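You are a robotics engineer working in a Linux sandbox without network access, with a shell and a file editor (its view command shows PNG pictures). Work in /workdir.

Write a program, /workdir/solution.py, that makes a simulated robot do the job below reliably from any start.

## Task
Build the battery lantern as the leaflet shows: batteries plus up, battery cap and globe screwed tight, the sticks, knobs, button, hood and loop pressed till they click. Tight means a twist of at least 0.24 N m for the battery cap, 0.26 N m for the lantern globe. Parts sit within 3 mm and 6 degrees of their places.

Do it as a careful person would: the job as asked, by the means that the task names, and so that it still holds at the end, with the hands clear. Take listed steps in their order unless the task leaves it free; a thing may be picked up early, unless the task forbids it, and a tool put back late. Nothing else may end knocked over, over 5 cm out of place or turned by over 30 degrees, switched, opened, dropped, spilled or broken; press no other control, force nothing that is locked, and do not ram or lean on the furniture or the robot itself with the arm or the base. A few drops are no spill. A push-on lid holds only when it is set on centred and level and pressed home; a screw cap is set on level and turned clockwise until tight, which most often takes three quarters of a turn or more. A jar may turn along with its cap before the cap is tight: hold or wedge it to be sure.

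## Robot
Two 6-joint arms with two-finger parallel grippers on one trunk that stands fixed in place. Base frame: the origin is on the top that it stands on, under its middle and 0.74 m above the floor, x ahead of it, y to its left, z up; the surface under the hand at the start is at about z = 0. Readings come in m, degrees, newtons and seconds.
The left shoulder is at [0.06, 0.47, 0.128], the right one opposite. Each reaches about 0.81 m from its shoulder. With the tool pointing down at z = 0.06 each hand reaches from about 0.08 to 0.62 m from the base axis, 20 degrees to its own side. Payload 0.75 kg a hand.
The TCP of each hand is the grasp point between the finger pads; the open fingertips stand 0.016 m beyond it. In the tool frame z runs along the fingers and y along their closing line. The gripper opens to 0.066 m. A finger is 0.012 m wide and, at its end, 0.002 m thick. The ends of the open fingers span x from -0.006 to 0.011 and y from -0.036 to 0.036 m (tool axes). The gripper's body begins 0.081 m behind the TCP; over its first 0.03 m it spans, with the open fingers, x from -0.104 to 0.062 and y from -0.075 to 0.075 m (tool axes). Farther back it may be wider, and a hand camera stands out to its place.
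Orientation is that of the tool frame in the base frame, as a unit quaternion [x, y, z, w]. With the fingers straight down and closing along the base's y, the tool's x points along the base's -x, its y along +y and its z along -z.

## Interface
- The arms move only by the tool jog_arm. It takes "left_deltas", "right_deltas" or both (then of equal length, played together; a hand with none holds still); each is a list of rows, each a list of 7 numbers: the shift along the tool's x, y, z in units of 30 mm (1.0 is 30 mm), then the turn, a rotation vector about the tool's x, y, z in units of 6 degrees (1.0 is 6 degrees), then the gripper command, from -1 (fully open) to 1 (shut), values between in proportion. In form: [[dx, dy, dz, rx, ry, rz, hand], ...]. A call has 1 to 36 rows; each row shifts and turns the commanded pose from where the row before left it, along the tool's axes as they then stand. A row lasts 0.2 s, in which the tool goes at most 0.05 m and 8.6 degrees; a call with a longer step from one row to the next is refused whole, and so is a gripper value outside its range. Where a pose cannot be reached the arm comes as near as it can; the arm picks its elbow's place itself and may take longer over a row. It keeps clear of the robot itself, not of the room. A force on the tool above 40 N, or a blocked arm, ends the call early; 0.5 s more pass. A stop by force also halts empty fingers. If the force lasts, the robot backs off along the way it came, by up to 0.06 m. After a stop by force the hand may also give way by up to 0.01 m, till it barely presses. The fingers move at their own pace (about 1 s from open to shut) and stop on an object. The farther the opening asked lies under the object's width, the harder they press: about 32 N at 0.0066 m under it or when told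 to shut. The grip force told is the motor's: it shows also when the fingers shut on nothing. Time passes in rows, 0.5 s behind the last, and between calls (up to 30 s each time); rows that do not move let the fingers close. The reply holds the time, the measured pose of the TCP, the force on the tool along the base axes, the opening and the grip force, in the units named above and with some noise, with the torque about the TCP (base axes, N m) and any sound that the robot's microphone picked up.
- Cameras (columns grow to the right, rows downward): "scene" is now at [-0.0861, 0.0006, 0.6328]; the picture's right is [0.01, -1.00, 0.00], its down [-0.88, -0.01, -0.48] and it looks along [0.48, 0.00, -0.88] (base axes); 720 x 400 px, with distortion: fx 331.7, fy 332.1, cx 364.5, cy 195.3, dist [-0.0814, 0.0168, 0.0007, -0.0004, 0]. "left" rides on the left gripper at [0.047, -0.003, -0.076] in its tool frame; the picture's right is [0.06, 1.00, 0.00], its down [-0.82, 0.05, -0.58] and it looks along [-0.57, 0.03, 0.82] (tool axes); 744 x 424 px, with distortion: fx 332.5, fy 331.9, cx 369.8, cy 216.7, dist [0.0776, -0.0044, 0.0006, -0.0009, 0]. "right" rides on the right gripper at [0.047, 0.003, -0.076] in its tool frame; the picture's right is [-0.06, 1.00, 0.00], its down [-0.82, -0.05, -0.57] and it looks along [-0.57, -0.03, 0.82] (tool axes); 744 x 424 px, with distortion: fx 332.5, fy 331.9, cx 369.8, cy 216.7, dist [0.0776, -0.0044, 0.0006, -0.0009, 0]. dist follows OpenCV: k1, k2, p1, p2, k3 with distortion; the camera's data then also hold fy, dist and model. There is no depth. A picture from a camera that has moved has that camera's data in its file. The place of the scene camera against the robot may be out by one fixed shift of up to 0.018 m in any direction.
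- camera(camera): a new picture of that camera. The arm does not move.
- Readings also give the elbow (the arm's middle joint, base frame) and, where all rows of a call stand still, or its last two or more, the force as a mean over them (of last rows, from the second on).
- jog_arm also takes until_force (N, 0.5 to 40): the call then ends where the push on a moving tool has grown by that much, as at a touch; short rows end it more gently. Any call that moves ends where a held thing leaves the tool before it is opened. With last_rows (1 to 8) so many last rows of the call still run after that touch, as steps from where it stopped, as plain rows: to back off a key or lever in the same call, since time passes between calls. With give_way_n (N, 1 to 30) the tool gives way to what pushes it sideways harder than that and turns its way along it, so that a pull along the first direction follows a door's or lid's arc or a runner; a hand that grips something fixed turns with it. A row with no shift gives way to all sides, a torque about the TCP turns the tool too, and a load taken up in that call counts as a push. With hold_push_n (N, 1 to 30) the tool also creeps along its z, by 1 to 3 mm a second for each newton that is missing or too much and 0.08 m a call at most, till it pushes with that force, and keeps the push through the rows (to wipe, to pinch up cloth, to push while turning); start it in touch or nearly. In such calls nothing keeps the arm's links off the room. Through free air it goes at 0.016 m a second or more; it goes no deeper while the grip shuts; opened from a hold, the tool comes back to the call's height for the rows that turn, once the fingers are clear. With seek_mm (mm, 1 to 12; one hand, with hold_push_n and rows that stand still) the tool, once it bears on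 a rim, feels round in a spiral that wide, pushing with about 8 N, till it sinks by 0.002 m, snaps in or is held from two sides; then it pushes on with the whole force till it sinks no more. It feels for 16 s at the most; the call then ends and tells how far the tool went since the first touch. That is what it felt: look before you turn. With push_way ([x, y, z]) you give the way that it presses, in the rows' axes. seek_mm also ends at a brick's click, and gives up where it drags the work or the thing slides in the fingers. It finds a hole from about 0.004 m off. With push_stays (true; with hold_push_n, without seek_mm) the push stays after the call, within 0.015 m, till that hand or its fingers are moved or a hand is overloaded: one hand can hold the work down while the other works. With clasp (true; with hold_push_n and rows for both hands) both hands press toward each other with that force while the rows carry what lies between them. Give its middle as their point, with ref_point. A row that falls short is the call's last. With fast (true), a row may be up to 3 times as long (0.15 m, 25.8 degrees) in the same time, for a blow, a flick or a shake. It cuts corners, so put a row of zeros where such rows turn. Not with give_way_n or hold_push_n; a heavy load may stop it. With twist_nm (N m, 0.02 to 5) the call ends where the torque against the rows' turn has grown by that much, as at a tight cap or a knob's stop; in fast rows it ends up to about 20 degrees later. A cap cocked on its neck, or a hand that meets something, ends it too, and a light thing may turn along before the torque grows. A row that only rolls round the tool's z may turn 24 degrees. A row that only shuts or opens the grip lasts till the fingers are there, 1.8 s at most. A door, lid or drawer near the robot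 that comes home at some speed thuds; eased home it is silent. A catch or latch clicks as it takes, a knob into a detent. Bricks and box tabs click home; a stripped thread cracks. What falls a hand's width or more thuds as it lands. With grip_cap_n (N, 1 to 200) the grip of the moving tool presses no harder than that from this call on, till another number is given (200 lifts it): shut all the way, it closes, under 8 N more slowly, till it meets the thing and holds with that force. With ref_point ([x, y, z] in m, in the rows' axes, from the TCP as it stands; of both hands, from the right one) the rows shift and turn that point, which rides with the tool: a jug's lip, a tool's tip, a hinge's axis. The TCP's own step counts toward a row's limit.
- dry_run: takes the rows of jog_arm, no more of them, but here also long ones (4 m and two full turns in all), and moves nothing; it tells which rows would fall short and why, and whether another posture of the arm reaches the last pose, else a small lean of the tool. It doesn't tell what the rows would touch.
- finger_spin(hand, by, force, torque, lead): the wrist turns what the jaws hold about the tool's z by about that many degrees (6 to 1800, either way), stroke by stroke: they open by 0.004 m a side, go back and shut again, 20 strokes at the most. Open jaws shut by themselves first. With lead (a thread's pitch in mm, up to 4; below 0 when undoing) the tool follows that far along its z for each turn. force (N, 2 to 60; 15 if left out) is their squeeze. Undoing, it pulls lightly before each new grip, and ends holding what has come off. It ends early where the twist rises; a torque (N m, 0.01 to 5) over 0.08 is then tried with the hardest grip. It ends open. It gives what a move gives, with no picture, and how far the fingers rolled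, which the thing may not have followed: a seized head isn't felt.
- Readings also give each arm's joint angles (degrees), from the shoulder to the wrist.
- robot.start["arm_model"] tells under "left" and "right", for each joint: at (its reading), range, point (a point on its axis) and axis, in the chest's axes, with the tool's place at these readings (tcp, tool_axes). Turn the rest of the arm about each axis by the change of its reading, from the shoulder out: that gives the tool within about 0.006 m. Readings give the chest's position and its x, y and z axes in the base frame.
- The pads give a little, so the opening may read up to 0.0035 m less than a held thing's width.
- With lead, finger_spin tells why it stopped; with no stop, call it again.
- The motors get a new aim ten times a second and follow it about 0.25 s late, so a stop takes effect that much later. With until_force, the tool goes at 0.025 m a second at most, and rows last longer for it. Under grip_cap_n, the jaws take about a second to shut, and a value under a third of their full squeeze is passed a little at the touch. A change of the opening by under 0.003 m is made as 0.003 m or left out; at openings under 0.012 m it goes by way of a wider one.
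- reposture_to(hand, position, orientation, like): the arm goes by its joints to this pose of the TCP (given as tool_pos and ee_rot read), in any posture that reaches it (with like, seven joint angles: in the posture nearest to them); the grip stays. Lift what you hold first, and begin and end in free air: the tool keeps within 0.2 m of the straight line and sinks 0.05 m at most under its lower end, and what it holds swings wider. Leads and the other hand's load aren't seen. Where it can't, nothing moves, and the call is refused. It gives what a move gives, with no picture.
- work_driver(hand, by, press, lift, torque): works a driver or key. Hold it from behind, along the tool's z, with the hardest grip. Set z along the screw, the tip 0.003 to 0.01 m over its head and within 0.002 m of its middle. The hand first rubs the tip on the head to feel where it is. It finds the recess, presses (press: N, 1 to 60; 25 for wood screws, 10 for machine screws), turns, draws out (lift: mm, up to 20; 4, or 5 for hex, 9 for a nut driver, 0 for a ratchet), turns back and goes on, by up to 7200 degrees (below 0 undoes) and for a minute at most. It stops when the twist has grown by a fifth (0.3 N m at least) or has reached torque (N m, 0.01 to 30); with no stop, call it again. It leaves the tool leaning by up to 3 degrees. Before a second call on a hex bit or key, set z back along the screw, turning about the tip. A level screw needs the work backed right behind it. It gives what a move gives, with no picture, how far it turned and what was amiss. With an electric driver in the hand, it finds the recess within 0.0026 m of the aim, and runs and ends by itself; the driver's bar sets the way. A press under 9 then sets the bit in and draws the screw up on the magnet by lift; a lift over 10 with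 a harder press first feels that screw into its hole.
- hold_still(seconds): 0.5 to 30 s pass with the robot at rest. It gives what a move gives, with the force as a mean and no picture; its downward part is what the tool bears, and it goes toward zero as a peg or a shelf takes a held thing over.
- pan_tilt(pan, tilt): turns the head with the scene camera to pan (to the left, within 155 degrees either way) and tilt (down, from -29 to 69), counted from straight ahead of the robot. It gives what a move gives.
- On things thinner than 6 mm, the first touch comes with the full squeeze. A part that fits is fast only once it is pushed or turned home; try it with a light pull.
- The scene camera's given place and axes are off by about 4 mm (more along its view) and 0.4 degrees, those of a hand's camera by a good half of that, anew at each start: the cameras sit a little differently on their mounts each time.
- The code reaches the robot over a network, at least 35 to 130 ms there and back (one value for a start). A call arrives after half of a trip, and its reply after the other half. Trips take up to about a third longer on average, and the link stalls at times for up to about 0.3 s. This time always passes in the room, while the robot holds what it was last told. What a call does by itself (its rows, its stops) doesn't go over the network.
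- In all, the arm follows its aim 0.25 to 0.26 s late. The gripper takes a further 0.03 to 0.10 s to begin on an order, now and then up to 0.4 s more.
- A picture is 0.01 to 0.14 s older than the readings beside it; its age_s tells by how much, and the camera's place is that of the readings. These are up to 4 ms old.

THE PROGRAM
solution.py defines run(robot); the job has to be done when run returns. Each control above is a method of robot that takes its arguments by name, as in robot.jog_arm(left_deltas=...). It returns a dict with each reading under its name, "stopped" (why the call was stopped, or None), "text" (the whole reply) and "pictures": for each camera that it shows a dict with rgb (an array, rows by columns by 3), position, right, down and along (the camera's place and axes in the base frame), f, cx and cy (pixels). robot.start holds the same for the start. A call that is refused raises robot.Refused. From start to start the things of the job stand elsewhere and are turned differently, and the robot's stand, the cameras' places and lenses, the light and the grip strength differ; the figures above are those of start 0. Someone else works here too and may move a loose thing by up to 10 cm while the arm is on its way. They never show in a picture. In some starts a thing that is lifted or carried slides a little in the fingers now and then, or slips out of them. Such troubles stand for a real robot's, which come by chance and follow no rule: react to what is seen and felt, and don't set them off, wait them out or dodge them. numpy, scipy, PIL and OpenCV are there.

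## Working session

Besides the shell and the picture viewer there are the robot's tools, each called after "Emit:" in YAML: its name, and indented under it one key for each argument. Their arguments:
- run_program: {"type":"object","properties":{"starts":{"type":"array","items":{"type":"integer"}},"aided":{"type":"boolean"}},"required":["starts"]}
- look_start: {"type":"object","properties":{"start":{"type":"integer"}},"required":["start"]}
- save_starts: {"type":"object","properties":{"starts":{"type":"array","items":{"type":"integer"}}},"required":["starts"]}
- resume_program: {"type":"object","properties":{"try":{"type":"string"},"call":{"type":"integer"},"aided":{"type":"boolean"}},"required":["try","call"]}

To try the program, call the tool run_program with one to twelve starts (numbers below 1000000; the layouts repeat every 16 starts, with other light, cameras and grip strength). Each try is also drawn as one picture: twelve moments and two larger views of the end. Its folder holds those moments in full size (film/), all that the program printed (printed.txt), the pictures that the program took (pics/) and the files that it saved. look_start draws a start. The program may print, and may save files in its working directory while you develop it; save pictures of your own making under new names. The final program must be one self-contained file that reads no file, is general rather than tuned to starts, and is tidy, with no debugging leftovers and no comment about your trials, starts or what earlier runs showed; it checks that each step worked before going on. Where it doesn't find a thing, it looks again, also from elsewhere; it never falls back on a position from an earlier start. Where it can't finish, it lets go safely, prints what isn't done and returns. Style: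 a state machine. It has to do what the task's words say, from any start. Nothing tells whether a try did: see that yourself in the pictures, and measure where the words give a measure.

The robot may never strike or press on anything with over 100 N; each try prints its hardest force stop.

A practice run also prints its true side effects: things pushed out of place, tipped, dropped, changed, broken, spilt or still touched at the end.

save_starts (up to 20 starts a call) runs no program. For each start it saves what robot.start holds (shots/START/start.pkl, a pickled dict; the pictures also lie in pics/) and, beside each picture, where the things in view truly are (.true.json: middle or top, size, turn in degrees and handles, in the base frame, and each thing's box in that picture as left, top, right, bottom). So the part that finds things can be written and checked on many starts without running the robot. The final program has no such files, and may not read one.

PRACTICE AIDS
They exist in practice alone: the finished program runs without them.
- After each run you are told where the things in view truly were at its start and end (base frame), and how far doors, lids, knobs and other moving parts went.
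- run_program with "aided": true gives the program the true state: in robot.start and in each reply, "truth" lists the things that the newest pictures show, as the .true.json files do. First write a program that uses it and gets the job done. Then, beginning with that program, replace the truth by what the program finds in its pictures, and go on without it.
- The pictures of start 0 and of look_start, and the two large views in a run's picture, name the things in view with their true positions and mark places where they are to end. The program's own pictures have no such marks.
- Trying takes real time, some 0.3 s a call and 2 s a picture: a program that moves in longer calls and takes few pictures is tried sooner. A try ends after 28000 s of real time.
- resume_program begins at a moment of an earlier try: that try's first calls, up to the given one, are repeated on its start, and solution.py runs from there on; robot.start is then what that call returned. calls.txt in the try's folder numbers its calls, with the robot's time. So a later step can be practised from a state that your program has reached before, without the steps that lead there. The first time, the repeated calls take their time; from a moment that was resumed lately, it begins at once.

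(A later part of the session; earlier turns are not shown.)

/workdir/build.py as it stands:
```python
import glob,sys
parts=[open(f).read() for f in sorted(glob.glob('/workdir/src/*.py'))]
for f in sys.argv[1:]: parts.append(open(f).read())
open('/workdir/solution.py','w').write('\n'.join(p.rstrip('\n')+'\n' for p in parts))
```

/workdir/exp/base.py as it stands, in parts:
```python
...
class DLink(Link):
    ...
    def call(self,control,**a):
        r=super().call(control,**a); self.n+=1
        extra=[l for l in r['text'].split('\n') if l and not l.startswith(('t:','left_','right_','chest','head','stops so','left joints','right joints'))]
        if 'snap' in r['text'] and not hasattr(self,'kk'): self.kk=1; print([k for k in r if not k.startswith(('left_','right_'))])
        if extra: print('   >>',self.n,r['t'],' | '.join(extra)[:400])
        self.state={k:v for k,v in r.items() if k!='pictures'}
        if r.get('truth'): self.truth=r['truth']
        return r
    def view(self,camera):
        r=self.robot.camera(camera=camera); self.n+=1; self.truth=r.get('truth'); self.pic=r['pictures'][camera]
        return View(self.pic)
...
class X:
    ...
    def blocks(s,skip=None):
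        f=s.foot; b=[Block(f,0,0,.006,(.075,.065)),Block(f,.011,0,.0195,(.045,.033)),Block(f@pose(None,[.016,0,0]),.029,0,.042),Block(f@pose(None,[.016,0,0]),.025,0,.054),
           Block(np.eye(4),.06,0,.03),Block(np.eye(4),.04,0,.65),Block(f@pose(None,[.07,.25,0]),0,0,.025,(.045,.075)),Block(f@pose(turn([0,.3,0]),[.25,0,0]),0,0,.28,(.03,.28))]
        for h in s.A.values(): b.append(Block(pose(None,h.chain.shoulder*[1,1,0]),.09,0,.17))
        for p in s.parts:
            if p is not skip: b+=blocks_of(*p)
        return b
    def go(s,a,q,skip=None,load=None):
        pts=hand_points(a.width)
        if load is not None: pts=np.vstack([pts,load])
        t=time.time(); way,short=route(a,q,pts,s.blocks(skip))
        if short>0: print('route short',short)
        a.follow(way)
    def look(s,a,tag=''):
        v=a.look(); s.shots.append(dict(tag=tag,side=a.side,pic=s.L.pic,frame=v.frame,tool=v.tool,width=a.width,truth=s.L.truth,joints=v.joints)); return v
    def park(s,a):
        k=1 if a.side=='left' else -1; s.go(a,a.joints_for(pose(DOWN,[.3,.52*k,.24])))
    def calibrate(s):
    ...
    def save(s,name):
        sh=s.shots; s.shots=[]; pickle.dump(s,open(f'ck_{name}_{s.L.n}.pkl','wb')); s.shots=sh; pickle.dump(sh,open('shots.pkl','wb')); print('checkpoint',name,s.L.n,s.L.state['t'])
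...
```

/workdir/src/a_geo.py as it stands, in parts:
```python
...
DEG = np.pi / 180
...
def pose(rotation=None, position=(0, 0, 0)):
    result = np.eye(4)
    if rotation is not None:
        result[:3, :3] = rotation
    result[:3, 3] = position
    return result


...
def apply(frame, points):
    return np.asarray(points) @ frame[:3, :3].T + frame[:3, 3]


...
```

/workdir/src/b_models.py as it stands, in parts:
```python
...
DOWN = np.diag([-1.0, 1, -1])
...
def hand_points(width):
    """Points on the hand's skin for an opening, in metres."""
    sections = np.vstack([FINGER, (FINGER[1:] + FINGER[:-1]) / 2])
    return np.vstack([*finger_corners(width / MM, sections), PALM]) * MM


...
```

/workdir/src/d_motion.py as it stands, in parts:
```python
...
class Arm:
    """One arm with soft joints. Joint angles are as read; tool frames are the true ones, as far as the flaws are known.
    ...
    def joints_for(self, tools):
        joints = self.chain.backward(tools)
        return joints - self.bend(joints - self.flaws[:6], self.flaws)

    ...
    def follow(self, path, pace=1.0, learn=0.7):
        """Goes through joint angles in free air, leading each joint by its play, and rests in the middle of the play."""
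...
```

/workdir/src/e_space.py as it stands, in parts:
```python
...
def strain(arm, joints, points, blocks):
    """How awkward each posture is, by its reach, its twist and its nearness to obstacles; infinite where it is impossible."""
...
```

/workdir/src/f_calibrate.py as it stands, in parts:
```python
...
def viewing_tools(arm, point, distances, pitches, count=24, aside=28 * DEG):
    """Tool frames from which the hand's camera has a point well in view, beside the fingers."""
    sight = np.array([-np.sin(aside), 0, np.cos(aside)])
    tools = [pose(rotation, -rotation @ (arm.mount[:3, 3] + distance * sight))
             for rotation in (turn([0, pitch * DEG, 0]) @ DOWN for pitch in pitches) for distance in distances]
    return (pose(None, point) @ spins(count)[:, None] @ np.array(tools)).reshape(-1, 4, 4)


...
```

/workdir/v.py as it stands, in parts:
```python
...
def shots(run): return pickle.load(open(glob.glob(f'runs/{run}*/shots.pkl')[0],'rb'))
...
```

View /workdir/tmp/a.png

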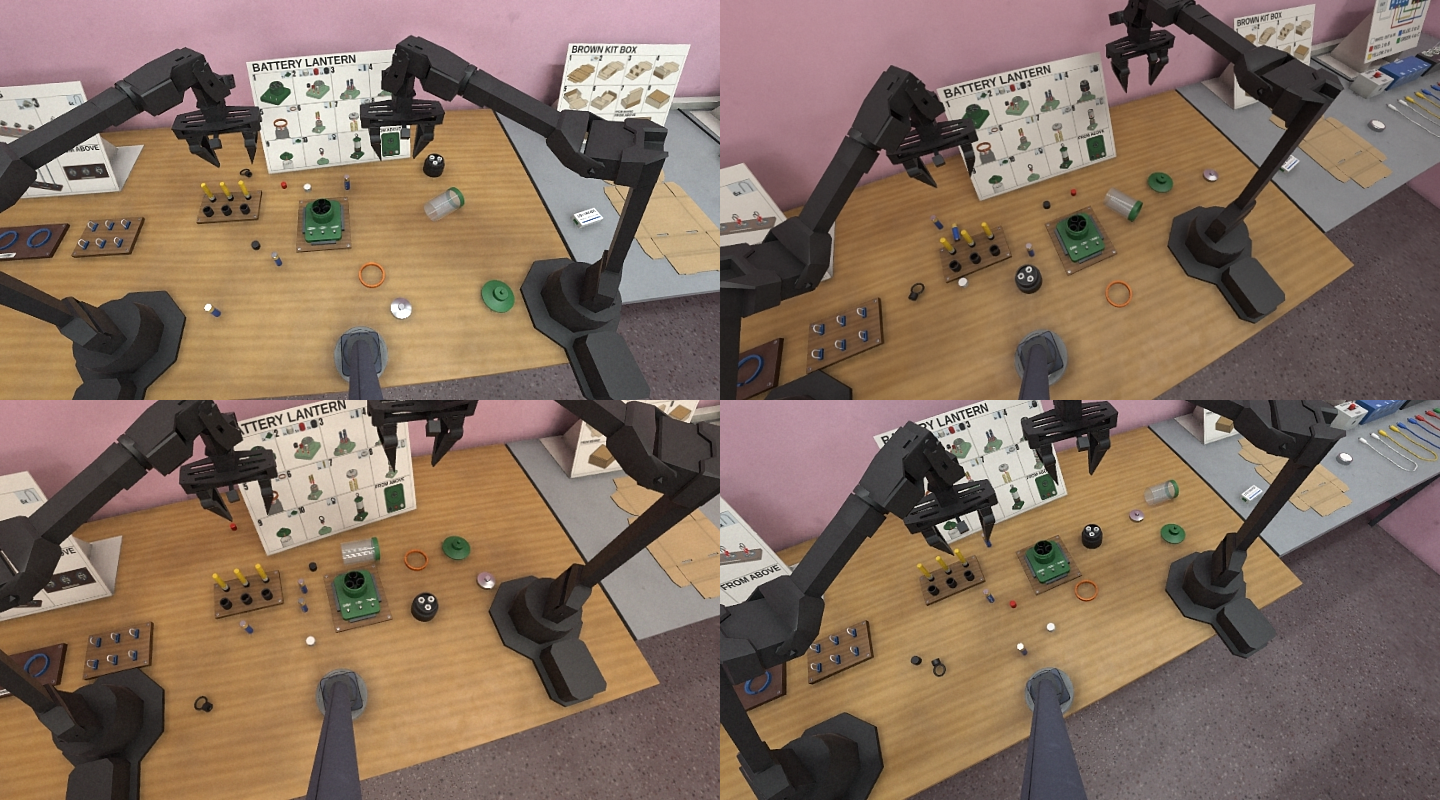

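```bash
cd /workdir && df -h . | tail -1; du -sh runs; ls runs/018_start0/pics | head -4; cat > exp/e7.py <<'E'
def run(robot):
    L=DLink(robot); A={h:Arm(L,h) for h in('left','right')}
    L.call('pan_tilt',pan=0,tilt=62)
    for a in A.values():
        k=1 if a.side=='left' else -1; a.follow([a.joints_for(pose(DOWN,[.3,.52*k,.24]))])
    L.view('scene'); scene=dict(tag='scene',side='scene',pic=L.pic,truth=L.truth,joints={h:a.joints for h,a in A.items()})
    class R: start={**robot.start,'truth':L.truth}
    x=X(R); x.L=L; x.A=A; x.shots.append(scene); x.calibrate(); x.save('cal')
    for a in A.values():
        for p in x.parts:
            kind,F=p
            if (F[1,3]>0)!=(a.side=='left'): continue
            q=a.joints_for(viewing_tools(a,apply(F,[0,0,kind.height/2]),(.15+kind.height/3,.18+kind.height/3),(-40,-30,-20,-10,0,10,20),aside=22*DEG)); c=strain(a,q,hand_points(.066),x.blocks())+np.nan_to_num(((q-a.joints)**2).sum(1))*.3
            if np.isfinite(c.min()): x.go(a,q[c.argmin()]); x.look(a,'find '+kind.name)
            else: print('no view',kind.name,F[:3,3])
        x.park(a)
    L.view('scene'); x.shots.append(dict(tag='scene',side='scene',pic=L.pic,truth=L.truth,joints={h:a.joints for h,a in A.items()}))
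    for s in x.shots: s['pic']={**s['pic'],'rgb':cv2.imencode('.png',s['pic']['rgb'])[1]}
    x.save('end')
E
python build.py exp/base.py exp/e7.py
```

```text
/dev/vda        252G  1.9G   80G   3% /
394M	runs
576_right.json
576_right.png
585_right.json
585_right.png
```

Emit:
run_program:
  starts: [16,17,18,19,20,21,22,23]
  aided: true

```text
start 16: the program crashed; ended at 8 s after 4 calls; force stops 0; side effects: none; picture: runs/019_start16/film.png
truly, at the start (base frame, m): battery middle [0.265, 0.136, 0.025], turned -92.0 degrees; battery middle [0.117, 0.061, 0.025], turned 13.0 degrees; battery middle [0.287, 0.203, 0.025], turned -106.0 degrees; seal ring middle [0.407, -0.18, 0.004], turned -34.0 degrees; reflector cap middle [0.273, -0.155, 0.01], turned -167.0 degrees; battery cap middle [0.121, -0.089, 0.023], turned -106.0 degrees; led stick middle [0.407, 0.268, 0.044], turned -90.0 degrees; led stick middle [0.407, 0.22, 0.044], turned -90.0 degrees; led stick middle [0.407, 0.172, 0.044], turned -90.0 degrees; lantern globe middle [0.189, 0.02, 0.028], turned -8.0 degrees; lantern hood middle [0.329, -0.369, 0.019], turned 7.0 degrees; carry loop middle [0.088, 0.31, 0.006], turned 2.0 degrees; black knob middle [0.153, 0.135, 0.008], turned 168.0 degrees; red button middle [0.344, 0.369, 0.008], turned -72.0 degrees; white knob middle [0.334, 0.102, 0.008], turned 27.0 degrees; lantern foot middle [0.315, -0.03, 0.03], turned -90.0 degrees
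truly, at the end (base frame, m): battery middle [0.265, 0.136, 0.025], turned -92.0 degrees; battery middle [0.117, 0.061, 0.025], turned 13.0 degrees; battery middle [0.287, 0.203, 0.025], turned -106.0 degrees; seal ring middle [0.407, -0.18, 0.004], turned -34.0 degrees; reflector cap middle [0.273, -0.155, 0.01], turned -167.0 degrees; battery cap middle [0.121, -0.089, 0.023], turned -106.0 degrees; led stick middle [0.407, 0.268, 0.044], turned -90.0 degrees; led stick middle [0.407, 0.22, 0.044], turned -90.0 degrees; led stick middle [0.407, 0.172, 0.044], turned -90.0 degrees; lantern globe middle [0.189, 0.02, 0.028], turned -8.0 degrees; lantern hood middle [0.329, -0.369, 0.019], turned 7.0 degrees; carry loop middle [0.088, 0.31, 0.006], turned 2.0 degrees; black knob middle [0.153, 0.135, 0.008], turned 168.0 degrees; red button middle [0.344, 0.369, 0.008], turned -72.0 degrees; white knob middle [0.334, 0.102, 0.008], turned 27.0 degrees; wire loop middle [0.289, 0.526, 0.024], turned -90.0 degrees
['battery', 'battery', 'battery', 'seal ring', 'reflector cap', 'battery cap', 'led stick', 'led stick', 'led stick', 'globe', 'hood', 'carry loop', 'black knob', 'red button', 'white knob']
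Traceback (most recent call last):
  File "solution.py", line 1012, in run
    x=X(R); x.L=L; x.A=A; x.shots.append(scene); x.calibrate(); x.save('cal')
                                                 ~~~~~~~~~~~^^
  File "solution.py", line 940, in calibrate
    sight={a:[] for a in s.A.values()}; truth=s.foot.copy()
                                              ^^^^^^
AttributeError: 'X' object has no attribute 'foot'

start 17: the program crashed; ended at 7 s after 4 calls; force stops 0; side effects: none; picture: runs/019_start17/film.png
truly, at the start (base frame, m): battery middle [0.38, 0.312, 0.025], turned -100.0 degrees; battery middle [0.175, 0.073, 0.025], turned -27.0 degrees; battery middle [0.336, 0.098, 0.025], turned 93.0 degrees; seal ring middle [0.033, -0.105, 0.004], turned 62.0 degrees; reflector cap middle [-0.001, -0.215, 0.01], turned -52.0 degrees; battery cap middle [0.331, -0.12, 0.023], turned -119.0 degrees; led stick middle [0.307, 0.268, 0.044], turned -90.0 degrees; led stick middle [0.307, 0.22, 0.044], turned -90.0 degrees; led stick middle [0.307, 0.172, 0.044], turned -90.0 degrees; lantern globe middle [0.237, -0.23, 0.028], turned -124.0 degrees; lantern hood middle [0.415, -0.4, 0.019], turned 1.0 degrees; carry loop middle [0.13, -0.109, 0.007], turned 76.0 degrees; black knob middle [0.379, 0.194, 0.008], turned 101.0 degrees; red button middle [0.074, 0.039, 0.008], turned -100.0 degrees; white knob middle [0.028, 0.181, 0.008], turned 66.0 degrees; lantern leaflet middle [0.5, -0.06, 0.133], turned -87.0 degrees
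truly, at the end (base frame, m): battery middle [0.38, 0.312, 0.025], turned -100.0 degrees; battery middle [0.175, 0.073, 0.025], turned -27.0 degrees; battery middle [0.336, 0.098, 0.025], turned 93.0 degrees; seal ring middle [0.033, -0.105, 0.004], turned 62.0 degrees; reflector cap middle [-0.001, -0.215, 0.01], turned -52.0 degrees; battery cap middle [0.331, -0.12, 0.023], turned -119.0 degrees; led stick middle [0.307, 0.268, 0.044], turned -90.0 degrees; led stick middle [0.307, 0.22, 0.044], turned -90.0 degrees; led stick middle [0.307, 0.172, 0.044], turned -90.0 degrees; lantern globe middle [0.237, -0.23, 0.028], turned -124.0 degrees; lantern hood middle [0.415, -0.4, 0.019], turned 1.0 degrees; carry loop middle [0.13, -0.109, 0.007], turned 76.0 degrees; black knob middle [0.379, 0.194, 0.008], turned 101.0 degrees; red button middle [0.074, 0.039, 0.008], turned -100.0 degrees; white knob middle [0.028, 0.181, 0.008], turned 66.0 degrees; wire loop middle [0.241, 0.524, 0.024], turned -90.0 degrees
['battery', 'battery', 'battery', 'seal ring', 'reflector cap', 'battery cap', 'led stick', 'led stick', 'led stick', 'globe', 'hood', 'carry loop', 'black knob', 'red button', 'white knob']
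Traceback (most recent call last):
  File "solution.py", line 1012, in run
    x=X(R); x.L=L; x.A=A; x.shots.append(scene); x.calibrate(); x.save('cal')
                                                 ~~~~~~~~~~~^^
  File "solution.py", line 940, in calibrate
    sight={a:[] for a in s.A.values()}; truth=s.foot.copy()
                                              ^^^^^^
AttributeError: 'X' object has no attribute 'foot'

start 18: the program crashed; ended at 8 s after 4 calls; force stops 0; side effects: none; picture: runs/019_start18/film.png
truly, at the start (base frame, m): battery middle [0.431, -0.002, 0.025], turned -158.0 degrees; battery middle [0.185, 0.472, 0.025], turned -85.0 degrees; battery middle [0.486, 0.402, 0.025], turned -110.0 degrees; seal ring middle [0.226, -0.34, 0.004], turned -12.0 degrees; reflector cap middle [0.421, -0.085, 0.01], turned 141.0 degrees; battery cap middle [0.304, -0.086, 0.023], turned -176.0 degrees; led stick middle [0.407, 0.368, 0.044], turned -90.0 degrees; led stick middle [0.407, 0.32, 0.044], turned -90.0 degrees; led stick middle [0.407, 0.272, 0.044], turned -90.0 degrees; lantern globe middle [0.197, 0.077, 0.028], turned -36.0 degrees; lantern hood middle [0.286, -0.212, 0.019], turned -141.0 degrees; carry loop middle [0.305, 0.202, 0.006], turned 148.0 degrees; black knob middle [0.245, 0.194, 0.008], turned 170.0 degrees; red button middle [0.584, 0.32, 0.008], turned -27.0 degrees; white knob middle [0.295, 0.334, 0.008], turned 87.0 degrees; lantern foot middle [0.315, 0.07, 0.03], turned -90.0 degrees
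truly, at the end (base frame, m): battery middle [0.431, -0.002, 0.025], turned -158.0 degrees; battery middle [0.185, 0.472, 0.025], turned -85.0 degrees; battery middle [0.486, 0.402, 0.025], turned -110.0 degrees; seal ring middle [0.226, -0.34, 0.004], turned -12.0 degrees; reflector cap middle [0.421, -0.085, 0.01], turned 141.0 degrees; battery cap middle [0.304, -0.086, 0.023], turned -176.0 degrees; led stick middle [0.407, 0.368, 0.044], turned -90.0 degrees; led stick middle [0.407, 0.32, 0.044], turned -90.0 degrees; led stick middle [0.407, 0.272, 0.044], turned -90.0 degrees; lantern globe middle [0.197, 0.077, 0.028], turned -36.0 degrees; lantern hood middle [0.286, -0.212, 0.019], turned -141.0 degrees; carry loop middle [0.305, 0.202, 0.006], turned 148.0 degrees; black knob middle [0.245, 0.194, 0.008], turned 170.0 degrees; red button middle [0.584, 0.32, 0.008], turned -27.0 degrees; white knob middle [0.295, 0.334, 0.008], turned 87.0 degrees; wire loop middle [0.289, 0.626, 0.024], turned -90.0 degrees
['battery', 'battery', 'battery', 'seal ring', 'reflector cap', 'battery cap', 'led stick', 'led stick', 'led stick', 'globe', 'hood', 'carry loop', 'black knob', 'red button', 'white knob']
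Traceback (most recent call last):
  File "solution.py", line 1012, in run
    x=X(R); x.L=L; x.A=A; x.shots.append(scene); x.calibrate(); x.save('cal')
                                                 ~~~~~~~~~~~^^
  File "solution.py", line 940, in calibrate
    sight={a:[] for a in s.A.values()}; truth=s.foot.copy()
                                              ^^^^^^
AttributeError: 'X' object has no attribute 'foot'

start 19: the program crashed; ended at 8 s after 4 calls; force stops 0; side effects: none; picture: runs/019_start19/film.png
truly, at the start (base frame, m): battery middle [0.211, -0.121, 0.025], turned 112.0 degrees; battery middle [0.203, 0.161, 0.025], turned -57.0 degrees; battery middle [0.18, 0.126, 0.025], turned -45.0 degrees; seal ring middle [0.157, -0.268, 0.004], turned 179.0 degrees; reflector cap middle [0.333, -0.32, 0.01], turned -92.0 degrees; battery cap middle [0.279, 0.113, 0.023], turned -100.0 degrees; led stick middle [0.407, 0.268, 0.044], turned -90.0 degrees; led stick middle [0.407, 0.22, 0.044], turned -90.0 degrees; led stick middle [0.407, 0.172, 0.044], turned -90.0 degrees; lantern globe middle [0.129, 0.01, 0.028], turned 143.0 degrees; lantern hood middle [0.186, -0.362, 0.019], turned -26.0 degrees; carry loop middle [0.457, 0.081, 0.006], turned -43.0 degrees; black knob middle [0.198, 0.262, 0.008], turned 126.0 degrees; red button middle [0.394, -0.179, 0.008], turned -95.0 degrees; white knob middle [0.537, 0.236, 0.008], turned -122.0 degrees; lantern foot middle [0.315, -0.03, 0.03], turned -90.0 degrees
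truly, at the end (base frame, m): battery middle [0.211, -0.121, 0.025], turned 112.0 degrees; battery middle [0.203, 0.161, 0.025], turned -57.0 degrees; battery middle [0.18, 0.126, 0.025], turned -45.0 degrees; seal ring middle [0.157, -0.268, 0.004], turned 179.0 degrees; reflector cap middle [0.333, -0.32, 0.01], turned -92.0 degrees; battery cap middle [0.279, 0.113, 0.023], turned -100.0 degrees; led stick middle [0.407, 0.268, 0.044], turned -90.0 degrees; led stick middle [0.407, 0.22, 0.044], turned -90.0 degrees; led stick middle [0.407, 0.172, 0.044], turned -90.0 degrees; lantern globe middle [0.129, 0.01, 0.028], turned 143.0 degrees; lantern hood middle [0.186, -0.362, 0.019], turned -26.0 degrees; carry loop middle [0.457, 0.081, 0.006], turned -43.0 degrees; black knob middle [0.198, 0.262, 0.008], turned 126.0 degrees; red button middle [0.394, -0.179, 0.008], turned -95.0 degrees; white knob middle [0.537, 0.236, 0.008], turned -122.0 degrees; wire loop middle [0.289, 0.479, 0.024], turned -90.0 degrees
['battery', 'battery', 'battery', 'seal ring', 'reflector cap', 'battery cap', 'led stick', 'led stick', 'led stick', 'globe', 'hood', 'carry loop', 'black knob', 'red button', 'white knob']
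Traceback (most recent call last):
  File "solution.py", line 1012, in run
    x=X(R); x.L=L; x.A=A; x.shots.append(scene); x.calibrate(); x.save('cal')
                                                 ~~~~~~~~~~~^^
  File "solution.py", line 940, in calibrate
    sight={a:[] for a in s.A.values()}; truth=s.foot.copy()
                                              ^^^^^^
AttributeError: 'X' object has no attribute 'foot'

start 20: the program crashed; ended at 8 s after 4 calls; force stops 0; side effects: none; picture: runs/019_start20/film.png
truly, at the start (base frame, m): battery middle [0.425, 0.004, 0.025], turned 154.0 degrees; battery middle [0.214, 0.175, 0.025], turned 141.0 degrees; battery middle [0.107, 0.301, 0.025], turned -54.0 degrees; seal ring middle [0.167, -0.038, 0.004], turned -1.0 degrees; reflector cap middle [0.087, -0.092, 0.01], turned -16.0 degrees; battery cap middle [0.471, -0.248, 0.023], turned 72.0 degrees; led stick middle [0.407, 0.368, 0.044], turned -90.0 degrees; led stick middle [0.407, 0.32, 0.044], turned -90.0 degrees; led stick middle [0.407, 0.272, 0.044], turned -90.0 degrees; lantern globe middle [0.33, -0.24, 0.028], turned -153.0 degrees; lantern hood middle [0.091, -0.31, 0.019], turned -141.0 degrees; carry loop middle [0.503, 0.296, 0.006], turned 135.0 degrees; black knob middle [0.263, 0.235, 0.008], turned 108.0 degrees; red button middle [0.444, 0.18, 0.008], turned 175.0 degrees; white knob middle [0.429, 0.114, 0.008], turned 143.0 degrees; lantern foot middle [0.315, 0.07, 0.03], turned -90.0 degrees
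truly, at the end (base frame, m): battery middle [0.425, 0.004, 0.025], turned 154.0 degrees; battery middle [0.214, 0.175, 0.025], turned 141.0 degrees; battery middle [0.107, 0.301, 0.025], turned -54.0 degrees; seal ring middle [0.167, -0.038, 0.004], turned -1.0 degrees; reflector cap middle [0.087, -0.092, 0.01], turned -16.0 degrees; battery cap middle [0.471, -0.248, 0.023], turned 72.0 degrees; led stick middle [0.407, 0.368, 0.044], turned -90.0 degrees; led stick middle [0.407, 0.32, 0.044], turned -90.0 degrees; led stick middle [0.407, 0.272, 0.044], turned -90.0 degrees; lantern globe middle [0.33, -0.24, 0.028], turned -153.0 degrees; lantern hood middle [0.091, -0.31, 0.019], turned -141.0 degrees; carry loop middle [0.503, 0.296, 0.006], turned 135.0 degrees; black knob middle [0.263, 0.235, 0.008], turned 108.0 degrees; red button middle [0.444, 0.18, 0.008], turned 175.0 degrees; white knob middle [0.429, 0.114, 0.008], turned 143.0 degrees; led driver middle [0.265, -0.625, 0.009], turned -78.0 degrees
['battery', 'battery', 'battery', 'seal ring', 'reflector cap', 'battery cap', 'led stick', 'led stick', 'led stick', 'globe', 'hood', 'carry loop', 'black knob', 'red button', 'white knob']
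Traceback (most recent call last):
  File "solution.py", line 1012, in run
    x=X(R); x.L=L; x.A=A; x.shots.append(scene); x.calibrate(); x.save('cal')
                                                 ~~~~~~~~~~~^^
  File "solution.py", line 940, in calibrate
    sight={a:[] for a in s.A.values()}; truth=s.foot.copy()
                                              ^^^^^^
AttributeError: 'X' object has no attribute 'foot'

start 21: the program crashed; ended at 8 s after 4 calls; force stops 0; side effects: none; picture: runs/019_start21/film.png
truly, at the start (base frame, m): battery middle [0.415, 0.051, 0.025], turned 173.0 degrees; battery middle [0.48, 0.325, 0.025], turned 12.0 degrees; battery middle [0.416, 0.285, 0.007], turned -90.0 degrees; seal ring middle [0.262, -0.261, 0.004], turned 144.0 degrees; reflector cap middle [0.111, -0.337, 0.01], turned 63.0 degrees; battery cap middle [0.104, -0.02, 0.023], turned 133.0 degrees; led stick middle [0.357, 0.318, 0.044], turned -90.0 degrees; led stick middle [0.357, 0.27, 0.044], turned -90.0 degrees; led stick middle [0.357, 0.222, 0.044], turned -90.0 degrees; lantern globe middle [0.342, -0.124, 0.028], turned 67.0 degrees; lantern hood middle [0.107, -0.118, 0.019], turned 93.0 degrees; carry loop middle [0.223, 0.358, 0.006], turned -4.0 degrees; black knob middle [0.249, 0.27, 0.008], turned -12.0 degrees; red button middle [0.142, 0.081, 0.008], turned 125.0 degrees; white knob middle [0.144, 0.287, 0.008], turned 96.0 degrees; lantern foot middle [0.265, 0.02, 0.03], turned -90.0 degrees
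truly, at the end (base frame, m): battery middle [0.415, 0.051, 0.025], turned 173.0 degrees; battery middle [0.48, 0.325, 0.025], turned 12.0 degrees; battery middle [0.416, 0.285, 0.007], turned -90.0 degrees; seal ring middle [0.262, -0.261, 0.004], turned 144.0 degrees; reflector cap middle [0.111, -0.337, 0.01], turned 63.0 degrees; battery cap middle [0.104, -0.02, 0.023], turned 133.0 degrees; led stick middle [0.357, 0.318, 0.044], turned -90.0 degrees; led stick middle [0.357, 0.27, 0.044], turned -90.0 degrees; led stick middle [0.357, 0.222, 0.044], turned -90.0 degrees; lantern globe middle [0.342, -0.124, 0.028], turned 67.0 degrees; lantern hood middle [0.107, -0.118, 0.019], turned 93.0 degrees; carry loop middle [0.223, 0.358, 0.006], turned -4.0 degrees; black knob middle [0.249, 0.27, 0.008], turned -12.0 degrees; red button middle [0.142, 0.081, 0.008], turned 125.0 degrees; white knob middle [0.144, 0.287, 0.008], turned 96.0 degrees; wire loop middle [0.291, 0.531, 0.024], turned -90.0 degrees
['battery', 'battery', 'battery', 'seal ring', 'reflector cap', 'battery cap', 'led stick', 'led stick', 'led stick', 'globe', 'hood', 'carry loop', 'black knob', 'red button', 'white knob']
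Traceback (most recent call last):
  File "solution.py", line 1012, in run
    x=X(R); x.L=L; x.A=A; x.shots.append(scene); x.calibrate(); x.save('cal')
                                                 ~~~~~~~~~~~^^
  File "solution.py", line 940, in calibrate
    sight={a:[] for a in s.A.values()}; truth=s.foot.copy()
                                              ^^^^^^
AttributeError: 'X' object has no attribute 'foot'

start 22: the program crashed; ended at 8 s after 4 calls; force stops 0; side effects: none; picture: runs/019_start22/film.png
truly, at the start (base frame, m): battery middle [0.114, 0.017, 0.025], turned 125.0 degrees; battery middle [0.278, 0.043, 0.025], turned 4.0 degrees; battery middle [0.45, -0.005, 0.025], turned 128.0 degrees; seal ring middle [0.192, -0.185, 0.004], turned -62.0 degrees; reflector cap middle [0.351, -0.436, 0.01], turned -102.0 degrees; battery cap middle [0.331, -0.273, 0.023], turned 177.0 degrees; led stick middle [0.407, 0.168, 0.044], turned -90.0 degrees; led stick middle [0.407, 0.12, 0.044], turned -90.0 degrees; led stick middle [0.407, 0.072, 0.044], turned -90.0 degrees; lantern globe middle [0.383, -0.542, 0.028], turned 177.0 degrees; lantern hood middle [0.245, -0.494, 0.019], turned -28.0 degrees; carry loop middle [0.166, 0.208, 0.006], turned -89.0 degrees; black knob middle [0.206, 0.253, 0.008], turned -74.0 degrees; red button middle [0.239, -0.003, 0.008], turned -84.0 degrees; white knob middle [0.14, -0.063, 0.008], turned 57.0 degrees; lantern foot middle [0.315, -0.13, 0.03], turned -90.0 degrees
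truly, at the end (base frame, m): battery middle [0.114, 0.017, 0.025], turned 125.0 degrees; battery middle [0.278, 0.043, 0.025], turned 4.0 degrees; battery middle [0.45, -0.005, 0.025], turned 128.0 degrees; seal ring middle [0.192, -0.185, 0.004], turned -62.0 degrees; reflector cap middle [0.351, -0.436, 0.01], turned -102.0 degrees; battery cap middle [0.331, -0.273, 0.023], turned 177.0 degrees; led stick middle [0.407, 0.168, 0.044], turned -90.0 degrees; led stick middle [0.407, 0.12, 0.044], turned -90.0 degrees; led stick middle [0.407, 0.072, 0.044], turned -90.0 degrees; lantern globe middle [0.383, -0.542, 0.028], turned 177.0 degrees; lantern hood middle [0.245, -0.494, 0.019], turned -28.0 degrees; carry loop middle [0.166, 0.208, 0.006], turned -89.0 degrees; black knob middle [0.206, 0.253, 0.008], turned -74.0 degrees; red button middle [0.239, -0.003, 0.008], turned -84.0 degrees; white knob middle [0.14, -0.063, 0.008], turned 57.0 degrees; insert leaflet middle [0.564, 0.67, 0.133], turned -90.0 degrees
['battery', 'battery', 'battery', 'seal ring', 'reflector cap', 'battery cap', 'led stick', 'led stick', 'led stick', 'globe', 'hood', 'carry loop', 'black knob', 'red button', 'white knob']
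Traceback (most recent call last):
  File "solution.py", line 1012, in run
    x=X(R); x.L=L; x.A=A; x.shots.append(scene); x.calibrate(); x.save('cal')
                                                 ~~~~~~~~~~~^^
  File "solution.py", line 940, in calibrate
    sight={a:[] for a in s.A.values()}; truth=s.foot.copy()
                                              ^^^^^^
AttributeError: 'X' object has no attribute 'foot'

start 23: the program crashed; ended at 7 s after 4 calls; force stops 0; side effects: none; picture: runs/019_start23/film.png
truly, at the start (base frame, m): battery middle [0.266, 0.138, 0.025], turned -102.0 degrees; battery middle [0.352, 0.244, 0.035], turned 170.0 degrees; battery middle [0.111, 0.326, 0.025], turned -148.0 degrees; seal ring middle [0.172, -0.343, 0.004], turned 39.0 degrees; reflector cap middle [0.279, -0.266, 0.01], turned 47.0 degrees; battery cap middle [0.157, -0.07, 0.023], turned -116.0 degrees; led stick middle [0.407, 0.268, 0.044], turned -90.0 degrees; led stick middle [0.407, 0.22, 0.044], turned -90.0 degrees; led stick middle [0.407, 0.172, 0.044], turned -90.0 degrees; lantern globe middle [0.433, -0.116, 0.028], turned -138.0 degrees; lantern hood middle [0.433, -0.273, 0.019], turned -95.0 degrees; carry loop middle [0.192, 0.051, 0.006], turned -70.0 degrees; black knob middle [0.255, 0.051, 0.008], turned -100.0 degrees; red button middle [0.461, -0.015, 0.008], turned 76.0 degrees; white knob middle [0.127, 0.021, 0.008], turned -123.0 degrees; lantern foot middle [0.315, -0.03, 0.03], turned -90.0 degrees
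truly, at the end (base frame, m): battery middle [0.266, 0.138, 0.025], turned -102.0 degrees; battery middle [0.352, 0.244, 0.035], turned 170.0 degrees; battery middle [0.111, 0.326, 0.025], turned -148.0 degrees; seal ring middle [0.172, -0.343, 0.004], turned 39.0 degrees; reflector cap middle [0.279, -0.266, 0.01], turned 47.0 degrees; battery cap middle [0.157, -0.07, 0.023], turned -116.0 degrees; led stick middle [0.407, 0.268, 0.044], turned -90.0 degrees; led stick middle [0.407, 0.22, 0.044], turned -90.0 degrees; led stick middle [0.407, 0.172, 0.044], turned -90.0 degrees; lantern globe middle [0.433, -0.116, 0.028], turned -138.0 degrees; lantern hood middle [0.433, -0.273, 0.019], turned -95.0 degrees; carry loop middle [0.192, 0.051, 0.006], turned -70.0 degrees; black knob middle [0.255, 0.051, 0.008], turned -100.0 degrees; red button middle [0.461, -0.015, 0.008], turned 76.0 degrees; white knob middle [0.127, 0.021, 0.008], turned -123.0 degrees; led driver middle [0.265, -0.725, 0.009], turned -78.0 degrees
['battery', 'battery', 'battery', 'seal ring', 'reflector cap', 'battery cap', 'led stick', 'led stick', 'led stick', 'globe', 'hood', 'carry loop', 'black knob', 'red button', 'white knob']
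Traceback (most recent call last):
  File "solution.py", line 1012, in run
    x=X(R); x.L=L; x.A=A; x.shots.append(scene); x.calibrate(); x.save('cal')
                                                 ~~~~~~~~~~~^^
  File "solution.py", line 940, in calibrate
    sight={a:[] for a in s.A.values()}; truth=s.foot.copy()
                                              ^^^^^^
AttributeError: 'X' object has no attribute 'foot'
```

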